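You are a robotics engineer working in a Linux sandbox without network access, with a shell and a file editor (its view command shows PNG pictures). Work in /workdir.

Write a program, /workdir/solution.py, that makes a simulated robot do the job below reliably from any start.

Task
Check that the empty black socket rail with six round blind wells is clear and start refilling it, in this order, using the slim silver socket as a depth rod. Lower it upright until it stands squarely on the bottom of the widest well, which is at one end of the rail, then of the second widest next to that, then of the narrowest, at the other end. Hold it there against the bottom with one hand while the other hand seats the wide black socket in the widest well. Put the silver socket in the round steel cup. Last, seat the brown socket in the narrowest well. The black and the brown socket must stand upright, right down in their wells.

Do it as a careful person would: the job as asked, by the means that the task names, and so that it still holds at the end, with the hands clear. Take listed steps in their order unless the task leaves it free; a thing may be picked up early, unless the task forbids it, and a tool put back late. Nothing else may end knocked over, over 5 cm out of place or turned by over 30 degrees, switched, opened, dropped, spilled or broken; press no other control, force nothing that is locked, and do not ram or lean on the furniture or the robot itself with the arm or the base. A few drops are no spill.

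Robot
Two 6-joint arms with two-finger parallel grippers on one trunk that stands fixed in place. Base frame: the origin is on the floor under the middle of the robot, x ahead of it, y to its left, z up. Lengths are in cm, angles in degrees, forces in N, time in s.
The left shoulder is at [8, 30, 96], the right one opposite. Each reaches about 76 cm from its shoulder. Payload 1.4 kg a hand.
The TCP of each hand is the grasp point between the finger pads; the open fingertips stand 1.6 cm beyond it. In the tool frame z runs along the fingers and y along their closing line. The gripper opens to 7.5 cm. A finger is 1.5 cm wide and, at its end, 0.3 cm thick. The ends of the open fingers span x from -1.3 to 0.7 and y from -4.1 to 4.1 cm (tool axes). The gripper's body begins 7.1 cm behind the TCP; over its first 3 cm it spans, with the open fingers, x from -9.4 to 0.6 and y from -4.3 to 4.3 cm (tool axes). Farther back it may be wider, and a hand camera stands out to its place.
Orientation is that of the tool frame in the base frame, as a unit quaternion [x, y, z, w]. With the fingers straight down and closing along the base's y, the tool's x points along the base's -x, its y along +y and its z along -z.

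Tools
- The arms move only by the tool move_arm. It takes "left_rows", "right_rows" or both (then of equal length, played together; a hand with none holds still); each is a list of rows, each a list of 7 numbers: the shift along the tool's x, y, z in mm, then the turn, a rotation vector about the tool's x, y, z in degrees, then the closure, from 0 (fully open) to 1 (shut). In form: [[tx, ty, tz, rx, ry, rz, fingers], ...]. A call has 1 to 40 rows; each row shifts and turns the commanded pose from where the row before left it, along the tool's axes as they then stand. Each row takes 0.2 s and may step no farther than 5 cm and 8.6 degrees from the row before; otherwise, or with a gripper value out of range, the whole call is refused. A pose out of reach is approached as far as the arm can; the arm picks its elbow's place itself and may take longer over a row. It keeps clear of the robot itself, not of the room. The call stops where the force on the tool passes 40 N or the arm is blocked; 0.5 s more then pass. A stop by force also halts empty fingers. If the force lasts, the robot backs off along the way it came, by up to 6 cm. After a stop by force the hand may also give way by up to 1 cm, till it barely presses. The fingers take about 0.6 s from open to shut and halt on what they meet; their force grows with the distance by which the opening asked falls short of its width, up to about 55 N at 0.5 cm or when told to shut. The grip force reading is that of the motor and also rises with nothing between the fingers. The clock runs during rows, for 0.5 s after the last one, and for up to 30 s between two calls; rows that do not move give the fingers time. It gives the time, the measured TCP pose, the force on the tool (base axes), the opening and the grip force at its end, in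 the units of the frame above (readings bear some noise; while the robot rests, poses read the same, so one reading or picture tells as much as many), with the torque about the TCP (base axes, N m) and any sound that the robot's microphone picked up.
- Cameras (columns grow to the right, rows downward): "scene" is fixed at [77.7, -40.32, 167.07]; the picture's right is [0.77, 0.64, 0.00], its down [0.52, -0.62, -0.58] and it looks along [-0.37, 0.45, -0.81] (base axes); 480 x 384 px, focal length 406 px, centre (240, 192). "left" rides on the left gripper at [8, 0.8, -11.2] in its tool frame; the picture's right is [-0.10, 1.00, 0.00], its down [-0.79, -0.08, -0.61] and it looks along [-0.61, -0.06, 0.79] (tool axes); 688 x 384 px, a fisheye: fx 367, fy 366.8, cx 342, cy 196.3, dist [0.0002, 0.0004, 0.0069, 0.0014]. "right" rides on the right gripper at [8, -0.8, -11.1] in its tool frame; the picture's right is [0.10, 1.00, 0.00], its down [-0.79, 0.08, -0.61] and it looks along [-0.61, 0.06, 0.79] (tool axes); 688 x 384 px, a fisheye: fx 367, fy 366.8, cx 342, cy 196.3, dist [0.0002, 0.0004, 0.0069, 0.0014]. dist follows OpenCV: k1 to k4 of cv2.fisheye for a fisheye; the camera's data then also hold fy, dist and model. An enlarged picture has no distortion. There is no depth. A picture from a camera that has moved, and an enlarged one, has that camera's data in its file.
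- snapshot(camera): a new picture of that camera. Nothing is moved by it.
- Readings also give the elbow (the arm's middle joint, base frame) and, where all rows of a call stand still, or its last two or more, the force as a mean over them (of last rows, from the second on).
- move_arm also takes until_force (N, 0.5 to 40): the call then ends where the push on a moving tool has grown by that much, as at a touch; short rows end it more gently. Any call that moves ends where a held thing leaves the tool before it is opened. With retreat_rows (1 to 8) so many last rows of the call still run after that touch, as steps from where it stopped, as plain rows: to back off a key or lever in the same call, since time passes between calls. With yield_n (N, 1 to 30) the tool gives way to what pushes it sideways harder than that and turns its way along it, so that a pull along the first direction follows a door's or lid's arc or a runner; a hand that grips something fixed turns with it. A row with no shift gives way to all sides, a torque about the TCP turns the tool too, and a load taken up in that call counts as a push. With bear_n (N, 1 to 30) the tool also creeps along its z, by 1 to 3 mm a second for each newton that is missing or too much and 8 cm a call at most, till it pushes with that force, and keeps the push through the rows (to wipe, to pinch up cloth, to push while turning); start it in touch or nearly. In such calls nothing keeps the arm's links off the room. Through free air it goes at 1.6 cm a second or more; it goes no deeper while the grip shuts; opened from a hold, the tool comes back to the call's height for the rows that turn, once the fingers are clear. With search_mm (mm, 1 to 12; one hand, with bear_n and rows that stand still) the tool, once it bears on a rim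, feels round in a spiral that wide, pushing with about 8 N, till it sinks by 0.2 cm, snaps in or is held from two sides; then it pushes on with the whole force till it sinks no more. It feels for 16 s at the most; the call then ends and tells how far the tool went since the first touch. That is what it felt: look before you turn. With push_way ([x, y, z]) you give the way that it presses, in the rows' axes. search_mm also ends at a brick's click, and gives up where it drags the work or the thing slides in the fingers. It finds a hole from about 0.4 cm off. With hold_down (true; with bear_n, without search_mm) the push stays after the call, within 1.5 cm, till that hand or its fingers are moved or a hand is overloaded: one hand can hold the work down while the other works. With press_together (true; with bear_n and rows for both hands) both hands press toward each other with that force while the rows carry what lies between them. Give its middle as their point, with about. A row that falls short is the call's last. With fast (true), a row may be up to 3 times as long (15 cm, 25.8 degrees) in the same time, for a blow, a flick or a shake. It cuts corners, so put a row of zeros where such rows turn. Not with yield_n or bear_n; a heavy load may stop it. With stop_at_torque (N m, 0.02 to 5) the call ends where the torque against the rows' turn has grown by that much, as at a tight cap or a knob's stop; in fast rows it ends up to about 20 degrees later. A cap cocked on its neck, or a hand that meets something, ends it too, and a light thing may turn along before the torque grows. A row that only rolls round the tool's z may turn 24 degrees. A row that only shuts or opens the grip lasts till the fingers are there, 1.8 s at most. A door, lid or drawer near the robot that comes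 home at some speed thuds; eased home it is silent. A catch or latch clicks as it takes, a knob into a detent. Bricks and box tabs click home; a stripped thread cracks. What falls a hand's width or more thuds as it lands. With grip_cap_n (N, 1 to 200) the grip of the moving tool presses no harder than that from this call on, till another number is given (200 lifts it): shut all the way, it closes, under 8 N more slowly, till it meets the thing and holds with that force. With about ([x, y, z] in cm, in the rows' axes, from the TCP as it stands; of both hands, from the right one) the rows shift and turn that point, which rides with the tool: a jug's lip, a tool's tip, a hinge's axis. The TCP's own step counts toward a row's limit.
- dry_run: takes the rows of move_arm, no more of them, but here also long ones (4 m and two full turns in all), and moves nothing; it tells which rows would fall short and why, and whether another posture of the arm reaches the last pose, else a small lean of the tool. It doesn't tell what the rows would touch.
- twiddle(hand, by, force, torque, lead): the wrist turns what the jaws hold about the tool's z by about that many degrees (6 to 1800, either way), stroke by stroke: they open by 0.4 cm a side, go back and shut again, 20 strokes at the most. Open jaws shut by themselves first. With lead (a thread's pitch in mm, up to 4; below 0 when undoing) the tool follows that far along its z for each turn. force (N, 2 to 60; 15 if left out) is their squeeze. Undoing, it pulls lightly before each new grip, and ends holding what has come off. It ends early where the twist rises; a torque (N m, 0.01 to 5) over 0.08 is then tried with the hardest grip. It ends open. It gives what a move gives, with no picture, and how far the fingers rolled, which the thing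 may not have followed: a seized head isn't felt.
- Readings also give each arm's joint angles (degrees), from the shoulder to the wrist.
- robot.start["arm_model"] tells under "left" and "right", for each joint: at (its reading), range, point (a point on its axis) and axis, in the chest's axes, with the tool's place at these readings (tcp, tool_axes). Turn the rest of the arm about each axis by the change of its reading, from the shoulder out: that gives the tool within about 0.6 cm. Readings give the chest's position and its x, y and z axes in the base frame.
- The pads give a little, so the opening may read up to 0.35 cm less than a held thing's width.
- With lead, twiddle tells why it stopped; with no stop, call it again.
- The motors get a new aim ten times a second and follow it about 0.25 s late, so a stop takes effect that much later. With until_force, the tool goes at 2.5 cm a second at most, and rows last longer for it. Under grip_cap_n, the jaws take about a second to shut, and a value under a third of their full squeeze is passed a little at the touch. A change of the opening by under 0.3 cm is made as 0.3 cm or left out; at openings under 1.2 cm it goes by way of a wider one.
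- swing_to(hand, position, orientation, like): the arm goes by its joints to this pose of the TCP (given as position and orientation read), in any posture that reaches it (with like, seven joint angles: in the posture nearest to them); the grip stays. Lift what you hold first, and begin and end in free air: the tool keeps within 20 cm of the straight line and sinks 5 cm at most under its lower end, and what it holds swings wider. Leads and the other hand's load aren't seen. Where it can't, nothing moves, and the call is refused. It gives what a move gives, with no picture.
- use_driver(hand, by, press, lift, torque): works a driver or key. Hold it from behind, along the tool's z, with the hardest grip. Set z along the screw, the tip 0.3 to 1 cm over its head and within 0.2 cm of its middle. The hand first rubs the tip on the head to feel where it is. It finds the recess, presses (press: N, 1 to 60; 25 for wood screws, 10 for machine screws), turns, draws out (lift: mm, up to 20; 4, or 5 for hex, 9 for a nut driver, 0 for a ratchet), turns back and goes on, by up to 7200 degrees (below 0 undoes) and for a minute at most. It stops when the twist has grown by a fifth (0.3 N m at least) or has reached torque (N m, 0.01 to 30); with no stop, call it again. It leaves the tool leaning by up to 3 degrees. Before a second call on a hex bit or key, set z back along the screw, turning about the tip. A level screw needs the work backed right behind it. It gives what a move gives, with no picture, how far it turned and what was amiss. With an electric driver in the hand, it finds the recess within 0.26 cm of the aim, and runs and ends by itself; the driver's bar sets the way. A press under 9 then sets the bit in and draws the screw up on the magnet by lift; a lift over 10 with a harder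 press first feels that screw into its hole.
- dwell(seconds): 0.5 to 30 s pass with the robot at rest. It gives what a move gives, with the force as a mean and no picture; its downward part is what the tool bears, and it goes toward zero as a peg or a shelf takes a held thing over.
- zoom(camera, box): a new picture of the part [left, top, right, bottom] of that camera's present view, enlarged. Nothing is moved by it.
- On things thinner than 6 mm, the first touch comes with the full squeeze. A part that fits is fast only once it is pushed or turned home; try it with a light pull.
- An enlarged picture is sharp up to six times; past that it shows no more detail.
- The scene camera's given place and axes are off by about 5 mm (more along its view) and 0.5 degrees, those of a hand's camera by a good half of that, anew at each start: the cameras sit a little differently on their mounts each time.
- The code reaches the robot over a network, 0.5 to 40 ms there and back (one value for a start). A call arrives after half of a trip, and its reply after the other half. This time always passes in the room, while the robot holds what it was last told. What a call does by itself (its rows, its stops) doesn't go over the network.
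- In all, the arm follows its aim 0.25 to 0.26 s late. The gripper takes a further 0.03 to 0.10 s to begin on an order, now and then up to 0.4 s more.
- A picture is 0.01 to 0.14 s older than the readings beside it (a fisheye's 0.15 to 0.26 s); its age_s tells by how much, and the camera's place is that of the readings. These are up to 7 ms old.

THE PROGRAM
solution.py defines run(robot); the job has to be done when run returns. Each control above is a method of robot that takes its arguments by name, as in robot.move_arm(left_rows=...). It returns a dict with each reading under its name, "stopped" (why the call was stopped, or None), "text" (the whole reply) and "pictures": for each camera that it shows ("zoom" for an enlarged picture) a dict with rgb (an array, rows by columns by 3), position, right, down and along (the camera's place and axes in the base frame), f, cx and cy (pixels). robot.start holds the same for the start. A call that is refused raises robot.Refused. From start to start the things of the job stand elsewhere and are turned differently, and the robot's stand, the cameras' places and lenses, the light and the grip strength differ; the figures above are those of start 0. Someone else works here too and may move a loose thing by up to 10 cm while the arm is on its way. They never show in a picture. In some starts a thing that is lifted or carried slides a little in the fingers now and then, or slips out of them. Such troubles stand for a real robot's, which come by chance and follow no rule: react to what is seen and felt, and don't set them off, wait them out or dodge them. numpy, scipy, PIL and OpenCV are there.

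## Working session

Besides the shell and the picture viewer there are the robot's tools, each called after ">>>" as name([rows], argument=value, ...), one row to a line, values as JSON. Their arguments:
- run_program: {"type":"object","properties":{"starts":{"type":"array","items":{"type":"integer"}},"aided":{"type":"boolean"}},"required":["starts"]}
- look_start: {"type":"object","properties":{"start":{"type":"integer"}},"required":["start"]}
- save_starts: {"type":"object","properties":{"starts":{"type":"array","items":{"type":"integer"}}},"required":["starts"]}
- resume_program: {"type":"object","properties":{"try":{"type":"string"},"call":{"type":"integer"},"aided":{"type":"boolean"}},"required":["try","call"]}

Start 0 reads:
time: 0.0
left_position: [30.64, 30.09, 88.54]
left_orientation: [-0.001, 1.0, -0.001, 0.003]
left_ft_force: [0.5, 0.5, -0.2]
left_torque: [0.01, 0.04, 0.0]
left_grip_width: 7.51
left_grasp_force: 0.0
left_joint angles: [-0.3, 7.7, 0.0, 118.3, 53.6, 89.9, -0.2]
left_elbow: [11.6, 30.0, 122.19]
right_position: [30.85, -30.05, 88.5]
right_orientation: [0.0, 1.0, 0.002, 0.006]
right_ft_force: [0.3, 0.2, 0.1]
right_torque: [-0.02, 0.0, 0.0]
right_grip_width: 7.51
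right_grasp_force: 0.2
right_joint angles: [-0.3, 7.8, 0.0, 118.2, 53.2, 89.7, -0.3]
right_elbow: [11.59, -30.0, 122.21]
chest position: [-0.01, -0.03, 96.0]
chest axes: [[1.0, 0.0, 0.0], [0.0, 1.0, 0.0], [0.0, 0.0, 1.0]]
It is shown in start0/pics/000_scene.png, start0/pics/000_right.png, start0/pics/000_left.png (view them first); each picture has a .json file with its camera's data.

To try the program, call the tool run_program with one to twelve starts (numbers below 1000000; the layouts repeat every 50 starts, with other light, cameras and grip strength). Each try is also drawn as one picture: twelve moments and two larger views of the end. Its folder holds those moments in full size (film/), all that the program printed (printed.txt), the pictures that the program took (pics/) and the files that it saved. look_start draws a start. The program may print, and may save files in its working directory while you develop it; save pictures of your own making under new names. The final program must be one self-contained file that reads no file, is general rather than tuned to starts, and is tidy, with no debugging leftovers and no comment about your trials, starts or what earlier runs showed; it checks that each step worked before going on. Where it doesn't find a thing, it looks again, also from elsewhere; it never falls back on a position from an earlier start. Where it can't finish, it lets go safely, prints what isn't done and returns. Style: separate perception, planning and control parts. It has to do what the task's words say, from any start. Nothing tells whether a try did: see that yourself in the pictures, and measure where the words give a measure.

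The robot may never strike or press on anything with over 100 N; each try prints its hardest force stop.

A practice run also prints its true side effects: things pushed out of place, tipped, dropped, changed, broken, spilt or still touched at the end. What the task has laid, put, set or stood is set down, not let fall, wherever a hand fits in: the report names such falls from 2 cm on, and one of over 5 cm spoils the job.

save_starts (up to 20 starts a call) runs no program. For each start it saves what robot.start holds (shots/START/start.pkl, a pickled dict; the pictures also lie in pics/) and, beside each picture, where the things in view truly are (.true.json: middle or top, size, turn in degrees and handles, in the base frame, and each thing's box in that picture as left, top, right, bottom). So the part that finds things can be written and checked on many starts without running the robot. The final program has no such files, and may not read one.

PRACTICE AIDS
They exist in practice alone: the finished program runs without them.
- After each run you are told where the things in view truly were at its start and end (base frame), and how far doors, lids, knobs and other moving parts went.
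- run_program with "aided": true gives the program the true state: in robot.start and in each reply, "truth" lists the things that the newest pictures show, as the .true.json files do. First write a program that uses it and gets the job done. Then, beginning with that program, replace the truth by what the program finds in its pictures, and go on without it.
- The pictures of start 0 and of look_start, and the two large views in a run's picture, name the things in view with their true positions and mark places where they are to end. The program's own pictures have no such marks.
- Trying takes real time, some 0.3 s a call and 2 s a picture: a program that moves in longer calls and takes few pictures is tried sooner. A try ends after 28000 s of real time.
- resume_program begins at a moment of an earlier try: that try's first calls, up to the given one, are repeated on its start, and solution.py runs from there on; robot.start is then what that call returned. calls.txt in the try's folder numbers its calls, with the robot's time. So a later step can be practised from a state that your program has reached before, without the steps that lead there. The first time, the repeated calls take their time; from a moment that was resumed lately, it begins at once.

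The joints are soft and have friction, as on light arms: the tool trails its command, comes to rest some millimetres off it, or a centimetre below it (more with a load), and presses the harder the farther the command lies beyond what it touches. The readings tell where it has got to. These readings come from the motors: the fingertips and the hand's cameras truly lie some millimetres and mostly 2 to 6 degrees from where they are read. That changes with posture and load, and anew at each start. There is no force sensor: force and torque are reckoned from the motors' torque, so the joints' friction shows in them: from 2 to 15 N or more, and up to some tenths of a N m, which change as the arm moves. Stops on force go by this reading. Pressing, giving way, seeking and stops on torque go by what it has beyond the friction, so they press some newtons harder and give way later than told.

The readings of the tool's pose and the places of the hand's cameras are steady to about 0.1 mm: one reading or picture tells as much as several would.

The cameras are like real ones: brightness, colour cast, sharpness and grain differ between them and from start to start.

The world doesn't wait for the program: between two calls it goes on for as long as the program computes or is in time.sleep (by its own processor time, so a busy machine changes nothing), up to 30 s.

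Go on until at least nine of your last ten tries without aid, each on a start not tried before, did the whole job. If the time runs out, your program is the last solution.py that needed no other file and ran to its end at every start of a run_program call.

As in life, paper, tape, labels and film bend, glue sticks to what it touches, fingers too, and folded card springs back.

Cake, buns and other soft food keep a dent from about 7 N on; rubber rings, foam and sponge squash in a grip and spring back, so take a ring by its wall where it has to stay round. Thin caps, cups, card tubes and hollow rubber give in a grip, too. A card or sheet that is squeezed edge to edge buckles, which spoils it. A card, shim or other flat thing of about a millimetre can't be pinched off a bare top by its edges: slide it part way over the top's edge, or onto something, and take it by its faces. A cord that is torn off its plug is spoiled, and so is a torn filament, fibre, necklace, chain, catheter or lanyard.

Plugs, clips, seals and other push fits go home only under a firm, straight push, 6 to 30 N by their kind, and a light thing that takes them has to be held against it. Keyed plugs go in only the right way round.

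```bash
cd /workdir; ls -laR . | head -50; cat start0/pics/*.json; nproc; python3 -V; python3 -c "import numpy, scipy, cv2, PIL; print(numpy.__version__, scipy.__version__, cv2.__version__, PIL.__version__)"
```

```text
.:
total 16
drwxr-xr-x  4 agent agent 4096 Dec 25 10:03 .
drwxr-xr-x 22 root  root  4096 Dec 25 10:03 ..
drwxr-xr-x  2 agent agent 4096 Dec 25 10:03 pics
drwxr-xr-x  3 agent agent 4096 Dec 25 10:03 start0

./pics:
total 8
drwxr-xr-x 2 agent agent 4096 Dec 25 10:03 .
drwxr-xr-x 4 agent agent 4096 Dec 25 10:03 ..

./start0:
total 12
drwxr-xr-x 3 agent agent 4096 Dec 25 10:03 .
drwxr-xr-x 4 agent agent 4096 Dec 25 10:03 ..
drwxr-xr-x 2 agent agent 4096 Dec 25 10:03 pics

./start0/pics:
total 1080
drwxr-xr-x 2 agent agent   4096 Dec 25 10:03 .
drwxr-xr-x 3 agent agent   4096 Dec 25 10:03 ..
-rw-r--r-- 1 agent agent    272 Jan  1  1970 000_left.json
-rw-r--r-- 1 agent agent 373762 Jan  1  1970 000_left.png
-rw-r--r-- 1 agent agent    269 Jan  1  1970 000_right.json
-rw-r--r-- 1 agent agent 377904 Jan  1  1970 000_right.png
-rw-r--r-- 1 agent agent    193 Jan  1  1970 000_scene.json
-rw-r--r-- 1 agent agent 323846 Jan  1  1970 000_scene.png
{"position": [22.49, 30.92, 99.63], "right": [0.0955, 0.9954, -0.0017], "down": [0.7828, -0.0739, 0.6179], "along": [0.6149, -0.0604, -0.7863], "f": 367.0, "cx": 342.0, "cy": 196.3, "fy": 366.8, "dist": [0.0002, 0.0004, 0.0069, 0.0014], "model": "fisheye", "age_s": 0.159}{"position": [22.68, -30.85, 99.45], "right": [-0.0986, 0.9951, 0.0045], "down": [0.779, 0.0743, 0.6227], "along": [0.6193, 0.065, -0.7824], "f": 367.0, "cx": 342.0, "cy": 196.3, "fy": 366.8, "dist": [0.0002, 0.0004, 0.0069, 0.0014], "model": "fisheye", "age_s": 0.209}{"position": [77.7, -40.32, 167.07], "right": [0.7698, 0.6383, 0.0], "down": [0.5177, -0.6243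, -0.585], "along": [-0.3734, 0.4503, -0.811], "f": 405.5, "cx": 240.0, "cy": 192.0, "age_s": 0.071}2
Python 3.13.15
2.3.5 1.16.1 4.12.0 12.3.0
```

View /workdir/start0/pics/000_scene.png

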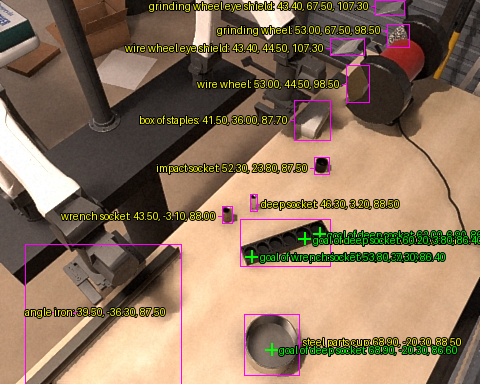

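View /workdir/start0/pics/000_right.png

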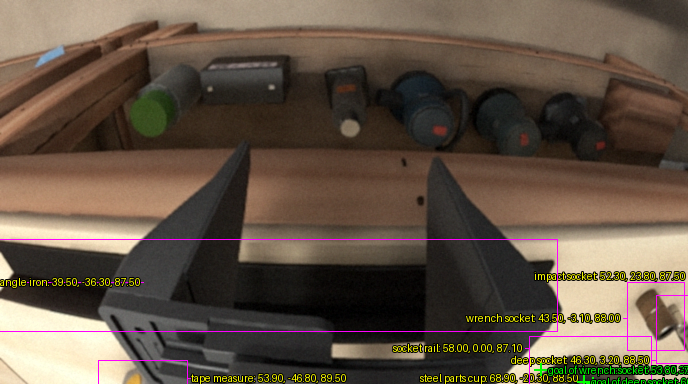

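View /workdir/start0/pics/000_left.png

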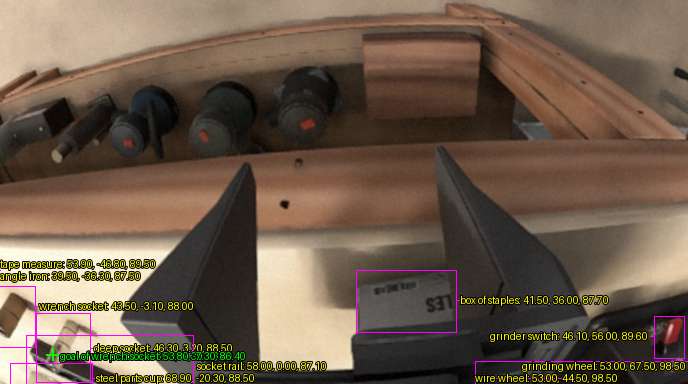

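>>> save_starts(starts=[0,1,2,3,4,5,6,7,8,9,10,11,12,13,14,15,16,17,18,19])

```text
shots/0: start.pkl, pics/000_scene.true.json, pics/000_right.true.json, pics/000_left.true.json
shots/1: start.pkl, pics/000_scene.true.json, pics/000_right.true.json, pics/000_left.true.json
shots/2: start.pkl, pics/000_scene.true.json, pics/000_right.true.json, pics/000_left.true.json
shots/3: start.pkl, pics/000_scene.true.json, pics/000_right.true.json, pics/000_left.true.json
shots/4: start.pkl, pics/000_scene.true.json, pics/000_right.true.json, pics/000_left.true.json
shots/5: start.pkl, pics/000_scene.true.json, pics/000_right.true.json, pics/000_left.true.json
shots/6: start.pkl, pics/000_scene.true.json, pics/000_right.true.json, pics/000_left.true.json
shots/7: start.pkl, pics/000_scene.true.json, pics/000_right.true.json, pics/000_left.true.json
shots/8: start.pkl, pics/000_scene.true.json, pics/000_right.true.json, pics/000_left.true.json
shots/9: start.pkl, pics/000_scene.true.json, pics/000_right.true.json, pics/000_left.true.json
shots/10: start.pkl, pics/000_scene.true.json, pics/000_right.true.json, pics/000_left.true.json
shots/11: start.pkl, pics/000_scene.true.json, pics/000_right.true.json, pics/000_left.true.json
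shots/12: start.pkl, pics/000_scene.true.json, pics/000_right.true.json, pics/000_left.true.json
shots/13: start.pkl, pics/000_scene.true.json, pics/000_right.true.json, pics/000_left.true.json
shots/14: start.pkl, pics/000_scene.true.json, pics/000_right.true.json, pics/000_left.true.json
shots/15: start.pkl, pics/000_scene.true.json, pics/000_right.true.json, pics/000_left.true.json
shots/16: start.pkl, pics/000_scene.true.json, pics/000_right.true.json, pics/000_left.true.json
shots/17: start.pkl, pics/000_scene.true.json, pics/000_right.true.json, pics/000_left.true.json
shots/18: start.pkl, pics/000_scene.true.json, pics/000_right.true.json, pics/000_left.true.json
shots/19: start.pkl, pics/000_scene.true.json, pics/000_right.true.json, pics/000_left.true.json
```

>>> look_start(start=1)

```text
time: 0.0
left_position: [30.81, 29.99, 88.5]
left_orientation: [0.001, 1.0, -0.004, 0.006]
left_ft_force: [0.8, -0.1, 1.0]
left_torque: [0.0, 0.0, -0.01]
left_grip_width: 7.49
left_grasp_force: 0.0
left_joint angles: [-0.2, 7.8, 0.0, 118.2, 53.3, 89.5, -0.3]
left_elbow: [11.58, 30.02, 122.2]
right_position: [39.73, -30.28, 88.37]
right_orientation: [-0.001, 1.0, -0.004, 0.001]
right_ft_force: [-0.5, -0.7, -0.8]
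right_torque: [-0.01, -0.04, 0.0]
right_grip_width: 7.49
right_grasp_force: 0.1
right_joint angles: [-0.2, 26.8, 0.0, 93.4, 59.7, 90.4, -0.3]
right_elbow: [19.9, -30.1, 119.6]
chest position: [0.0, 0.0, 95.98]
chest axes: [[1.0, 0.0, 0.0], [0.0, 1.0, 0.0], [0.0, 0.0, 1.0]]
pictures: runs/002_start1/pics/000_scene.png, runs/002_start1/pics/000_right.png, runs/002_start1/pics/000_left.png
```

```bash
cd /workdir; ls shots/0 shots/0/pics; cat shots/0/pics/000_scene.true.json; echo; python3 -c "
import pickle
s=pickle.load(open('shots/0/start.pkl','rb'))
for k,v in s.items():
    if k=='pictures':
        for c,p in v.items(): print(c,{a:(b if a!='rgb' else (b.shape,b.dtype)) for a,b in p.items()})
    else: print(k,repr(v))
"
```

```text
shots/0:
pics
start.pkl

shots/0/pics:
000_left.json
000_left.png
000_left.true.json
000_right.json
000_right.png
000_right.true.json
000_scene.json
000_scene.png
000_scene.true.json
{"time_s": 0.0, "things": [{"name": "deep socket", "centre": [46.3, 3.2, 88.5], "size": [1.5, 1.5, 5.0], "yaw": -65.0, "tilt": 0, "foot_top_z": [86.0, 91.0], "box": [250, 194, 257, 211]}, {"name": "21 mm well of the 14 to 21 mm rail", "top": [62.0, 6.9, 86.4], "size": [3.5, 3.5], "yaw": -120.0}, {"name": "19 mm well of the 14 to 21 mm rail", "top": [60.2, 3.8, 86.4], "size": [3.2, 3.2], "yaw": -120.0}, {"name": "14 mm well of the 14 to 21 mm rail", "top": [53.8, -7.3, 86.4], "size": [2.6, 2.6], "yaw": -120.0}, {"name": "impact socket", "centre": [52.3, 23.8, 87.5], "size": [3.2, 3.0, 3.0], "yaw": 153.0, "tilt": 0, "foot_top_z": [86.0, 89.0], "box": [314, 157, 329, 174]}, {"name": "steel parts cup", "centre": [68.9, -20.3, 88.5], "size": [10.0, 10.0, 5.0], "yaw": 89.0, "tilt": 0, "foot_top_z": [86.0, 91.0], "box": [244, 314, 299, 375]}, {"name": "wrench socket",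 "centre": [43.5, -3.1, 88.0], "size": [2.3, 2.2, 4.0], "yaw": 81.0, "tilt": 0, "foot_top_z": [86.0, 90.0], "box": [222, 206, 232, 223]}, {"name": "angle iron", "centre": [39.5, -36.3, 87.5], "size": [39.5, 3.6, 3.0], "yaw": -90.0, "tilt": 0, "foot_top_z": [86.0, 89.0], "box": [25, 244, 181, 384]}, {"name": "box of staples", "centre": [41.5, 36.0, 87.7], "size": [11.0, 6.0, 3.5], "yaw": -80.0, "tilt": 0, "foot_top_z": [86.0, 89.5], "box": [294, 100, 330, 140]}, {"name": "wire wheel eye shield", "centre": [43.4, 44.5, 107.3], "handles": [[41.0, 44.5, 105.8]], "moves": "turns", "axis": [0.0, 1.0, 0.0], "pivot": [47.0, 44.5, 109.5], "now": -0.0, "shut_open": [0.0, 70.0], "box": [330, 38, 364, 55]}, {"name": "wire wheel", "centre": [53.0, 44.5, 98.5], "moves": "turns", "axis": [0.0, -1.0, 0.0], "pivot": [53.0, 44.5, 98.5], "now": 0.0, "shut_open": [0.0, 360.0], "box": [346, 65, 369, 102]}, {"name": "tape measure", "centre": [53.9, -46.8, 89.5], "size": [7.2, 3.6, 7.0], "yaw": -50.0, "tilt": 0, "foot_top_z": [86.0, 93.0]}, {"name": "grinder switch", "centre": [46.1, 56.0, 89.6], "handles": [[45.8, 56.0, 89.4]], "moves": "turns", "axis": [0.0, 1.0, 0.0], "pivot": [47.5, 56.0, 90.2], "now": -0.0, "shut_open": [0.0, 50.0]}, {"name": "socket rail", "centre": [58.0, 0.0, 87.1], "size": [20.1, 4.1, 2.2], "yaw": -120.0, "tilt": 0, "foot_top_z": [86.0, 88.2], "box": [240, 219, 330, 266]}, {"name": "grinding wheel eye shield", "centre": [43.4, 67.5, 107.3], "handles": [[41.0, 67.5, 105.8]], "moves": "turns", "axis": [0.0, 1.0, 0.0], "pivot": [47.0, 67.5, 109.5], "now": -0.0, "shut_open": [0.0, 70.0], "box": [375, 0, 404, 15]}, {"name": "grinding wheel", "centre": [53.0, 67.5, 98.5], "moves": "turns", "axis": [0.0, -1.0, 0.0], "pivot": [53.0, 67.5, 98.5], "now": 0.0, "shut_open": [0.0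, 360.0], "box": [387, 24, 409, 47]}]}
stopped None
text 'time: 0.0\nleft_position: [30.64, 30.09, 88.54]\nleft_orientation: [-0.001, 1.0, -0.001, 0.003]\nleft_ft_force: [0.5, 0.5, -0.2]\nleft_torque: [0.01, 0.04, 0.0]\nleft_grip_width: 7.51\nleft_grasp_force: 0.0\nleft_joint angles: [-0.3, 7.7, 0.0, 118.3, 53.6, 89.9, -0.2]\nleft_elbow: [11.6, 30.0, 122.19]\nright_position: [30.85, -30.05, 88.5]\nright_orientation: [0.0, 1.0, 0.002, 0.006]\nright_ft_force: [0.3, 0.2, 0.1]\nright_torque: [-0.02, 0.0, 0.0]\nright_grip_width: 7.51\nright_grasp_force: 0.2\nright_joint angles: [-0.3, 7.8, 0.0, 118.2, 53.2, 89.7, -0.3]\nright_elbow: [11.59, -30.0, 122.21]\nchest position: [-0.01, -0.03, 96.0]\nchest axes: [[1.0, 0.0, 0.0], [0.0, 1.0, 0.0], [0.0, 0.0, 1.0]]'
time 0.0
left_position [30.64, 30.09, 88.54]
left_orientation [-0.001, 1.0, -0.001, 0.003]
left_ft_force [0.5, 0.5, -0.2]
left_torque [0.01, 0.04, 0.0]
left_grip_width 7.51
left_grasp_force 0.0
left_joint angles [-0.3, 7.7, 0.0, 118.3, 53.6, 89.9, -0.2]
left_elbow [11.6, 30.0, 122.19]
right_position [30.85, -30.05, 88.5]
right_orientation [0.0, 1.0, 0.002, 0.006]
right_ft_force [0.3, 0.2, 0.1]
right_torque [-0.02, 0.0, 0.0]
right_grip_width 7.51
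right_grasp_force 0.2
right_joint angles [-0.3, 7.8, 0.0, 118.2, 53.2, 89.7, -0.3]
right_elbow [11.59, -30.0, 122.21]
chest position [-0.01, -0.03, 96.0]
chest axes [[1.0, 0.0, 0.0], [0.0, 1.0, 0.0], [0.0, 0.0, 1.0]]
scene {'position': array([ 77.7 , -40.32, 167.07]), 'right': array([0.7698, 0.6383, 0.    ]), 'down': array([ 0.5177, -0.6243, -0.585 ]), 'along': array([-0.3734,  0.4503, -0.811 ]), 'f': 405.5, 'cx': 240.0, 'cy': 192.0, 'age_s': 0.071, 'rgb': ((384, 480, 3), dtype('uint8'))}
right {'position': array([ 22.68, -30.85,  99.45]), 'right': array([-0.0986,  0.9951,  0.0045]), 'down': array([0.779 , 0.0743, 0.6227]), 'along': array([ 0.6193,  0.065 , -0.7824]), 'f': 367.0, 'cx': 342.0, 'cy': 196.3, 'fy': 366.8, 'dist': array([0.0002, 0.0004, 0.0069, 0.0014]), 'model': 'fisheye', 'age_s': 0.209, 'rgb': ((384, 688, 3), dtype('uint8'))}
left {'position': array([22.49, 30.92, 99.63]), 'right': array([ 0.0955,  0.9954, -0.0017]), 'down': array([ 0.7828, -0.0739,  0.6179]), 'along': array([ 0.6149, -0.0604, -0.7863]), 'f': 367.0, 'cx': 342.0, 'cy': 196.3, 'fy': 366.8, 'dist': array([0.0002, 0.0004, 0.0069, 0.0014]), 'model': 'fisheye', 'age_s': 0.159, 'rgb': ((384, 688, 3), dtype('uint8'))}
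arm_model {'left': {'at': [-0.27, 7.74, 0.0, 118.28, 53.62, 89.86, -0.21], 'range': [[-148.0, 173.0], [-88.0, 118.0], [0.0, 0.0], [2.0, 175.0], [-88.0, 88.0], [2.0, 178.0], [-118.0, 118.0]], 'point': [[6.0, 30.0, -4.09], [8.0, 30.01, 0.0], [8.0, 30.01, 0.0], [11.56, 30.02, 26.16], [34.9, 30.13, 16.6], [38.9, 30.15, 9.23], [34.97, 30.13, 5.67]], 'axis': [[0.0, 0.0, -1.0], [-0.0047, 1.0, 0.0], [0.0, 0.0, 0.0], [-0.0047, 1.0, 0.0], [-0.0047, 1.0, 0.0], [1.0, 0.0047, 0.0063], [-0.0063, 0.0023, 1.0]], 'slides': [False, False, False, False, False, False, False], 'tcp': [30.65, 30.09, -7.45], 'tool_axes': [[-1.0, -0.001, -0.0063], [-0.001, 1.0, -0.0023], [0.0063, -0.0023, -1.0]]}, 'right': {'at': [-0.3, 7.83, 0.0, 118.24, 53.21, 89.65, -0.31], 'range': [[-148.0, 173.0], [-88.0, 118.0], [0.0, 0.0], [2.0, 175.0], [-88.0, 88.0], [2.0, 178.0], [-118.0, 118.0]], 'point': [[6.0, -30.0, -4.09], [8.0, -30.01, 0.0], [8.0, -30.01, 0.0], [11.6, -30.03, 26.15], [34.93, -30.15, 16.58], [38.98, -30.17, 9.23], [35.07, -30.13, 5.65]], 'axis': [[0.0, 0.0, 1.0], [0.0052, 1.0, 0.0], [0.0, 0.0, 0.0], [0.0052, 1.0, 0.0], [0.0052, 1.0, 0.0], [-0.9999, 0.0052, -0.0125], [0.0125, 0.006, -0.9999]], 'slides': [False, False, False, False, False, False, False], 'tcp': [30.83, -30.05, -7.5], 'tool_axes': [[-0.9999, -0.0003, -0.0125], [-0.0003, 1.0, 0.006], [0.0125, 0.006, -0.9999]]}}
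```

View /workdir/runs/002_start1/pics/000_scene.png

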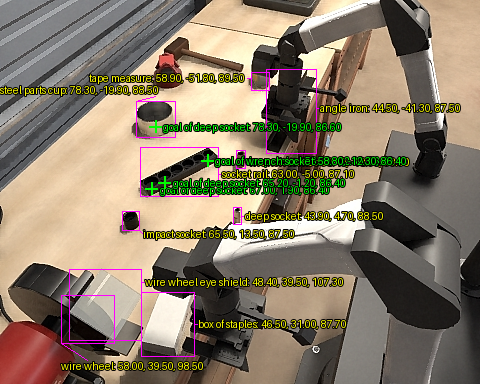

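>>> save_starts(starts=[20,21,22,23,24,25,26,27,28,29,30,31,32,33,34,35,36,37,38,39])

```text
shots/20: start.pkl, pics/000_scene.true.json, pics/000_right.true.json, pics/000_left.true.json
shots/21: start.pkl, pics/000_scene.true.json, pics/000_right.true.json, pics/000_left.true.json
shots/22: start.pkl, pics/000_scene.true.json, pics/000_right.true.json, pics/000_left.true.json
shots/23: start.pkl, pics/000_scene.true.json, pics/000_right.true.json, pics/000_left.true.json
shots/24: start.pkl, pics/000_scene.true.json, pics/000_right.true.json, pics/000_left.true.json
shots/25: start.pkl, pics/000_scene.true.json, pics/000_right.true.json, pics/000_left.true.json
shots/26: start.pkl, pics/000_scene.true.json, pics/000_right.true.json, pics/000_left.true.json
shots/27: start.pkl, pics/000_scene.true.json, pics/000_right.true.json, pics/000_left.true.json
shots/28: start.pkl, pics/000_scene.true.json, pics/000_right.true.json, pics/000_left.true.json
shots/29: start.pkl, pics/000_scene.true.json, pics/000_right.true.json, pics/000_left.true.json
shots/30: start.pkl, pics/000_scene.true.json, pics/000_right.true.json, pics/000_left.true.json
shots/31: start.pkl, pics/000_scene.true.json, pics/000_right.true.json, pics/000_left.true.json
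shots/32: start.pkl, pics/000_scene.true.json, pics/000_right.true.json, pics/000_left.true.json
shots/33: start.pkl, pics/000_scene.true.json, pics/000_right.true.json, pics/000_left.true.json
shots/34: start.pkl, pics/000_scene.true.json, pics/000_right.true.json, pics/000_left.true.json
shots/35: start.pkl, pics/000_scene.true.json, pics/000_right.true.json, pics/000_left.true.json
shots/36: start.pkl, pics/000_scene.true.json, pics/000_right.true.json, pics/000_left.true.json
shots/37: start.pkl, pics/000_scene.true.json, pics/000_right.true.json, pics/000_left.true.json
shots/38: start.pkl, pics/000_scene.true.json, pics/000_right.true.json, pics/000_left.true.json
shots/39: start.pkl, pics/000_scene.true.json, pics/000_right.true.json, pics/000_left.true.json
```

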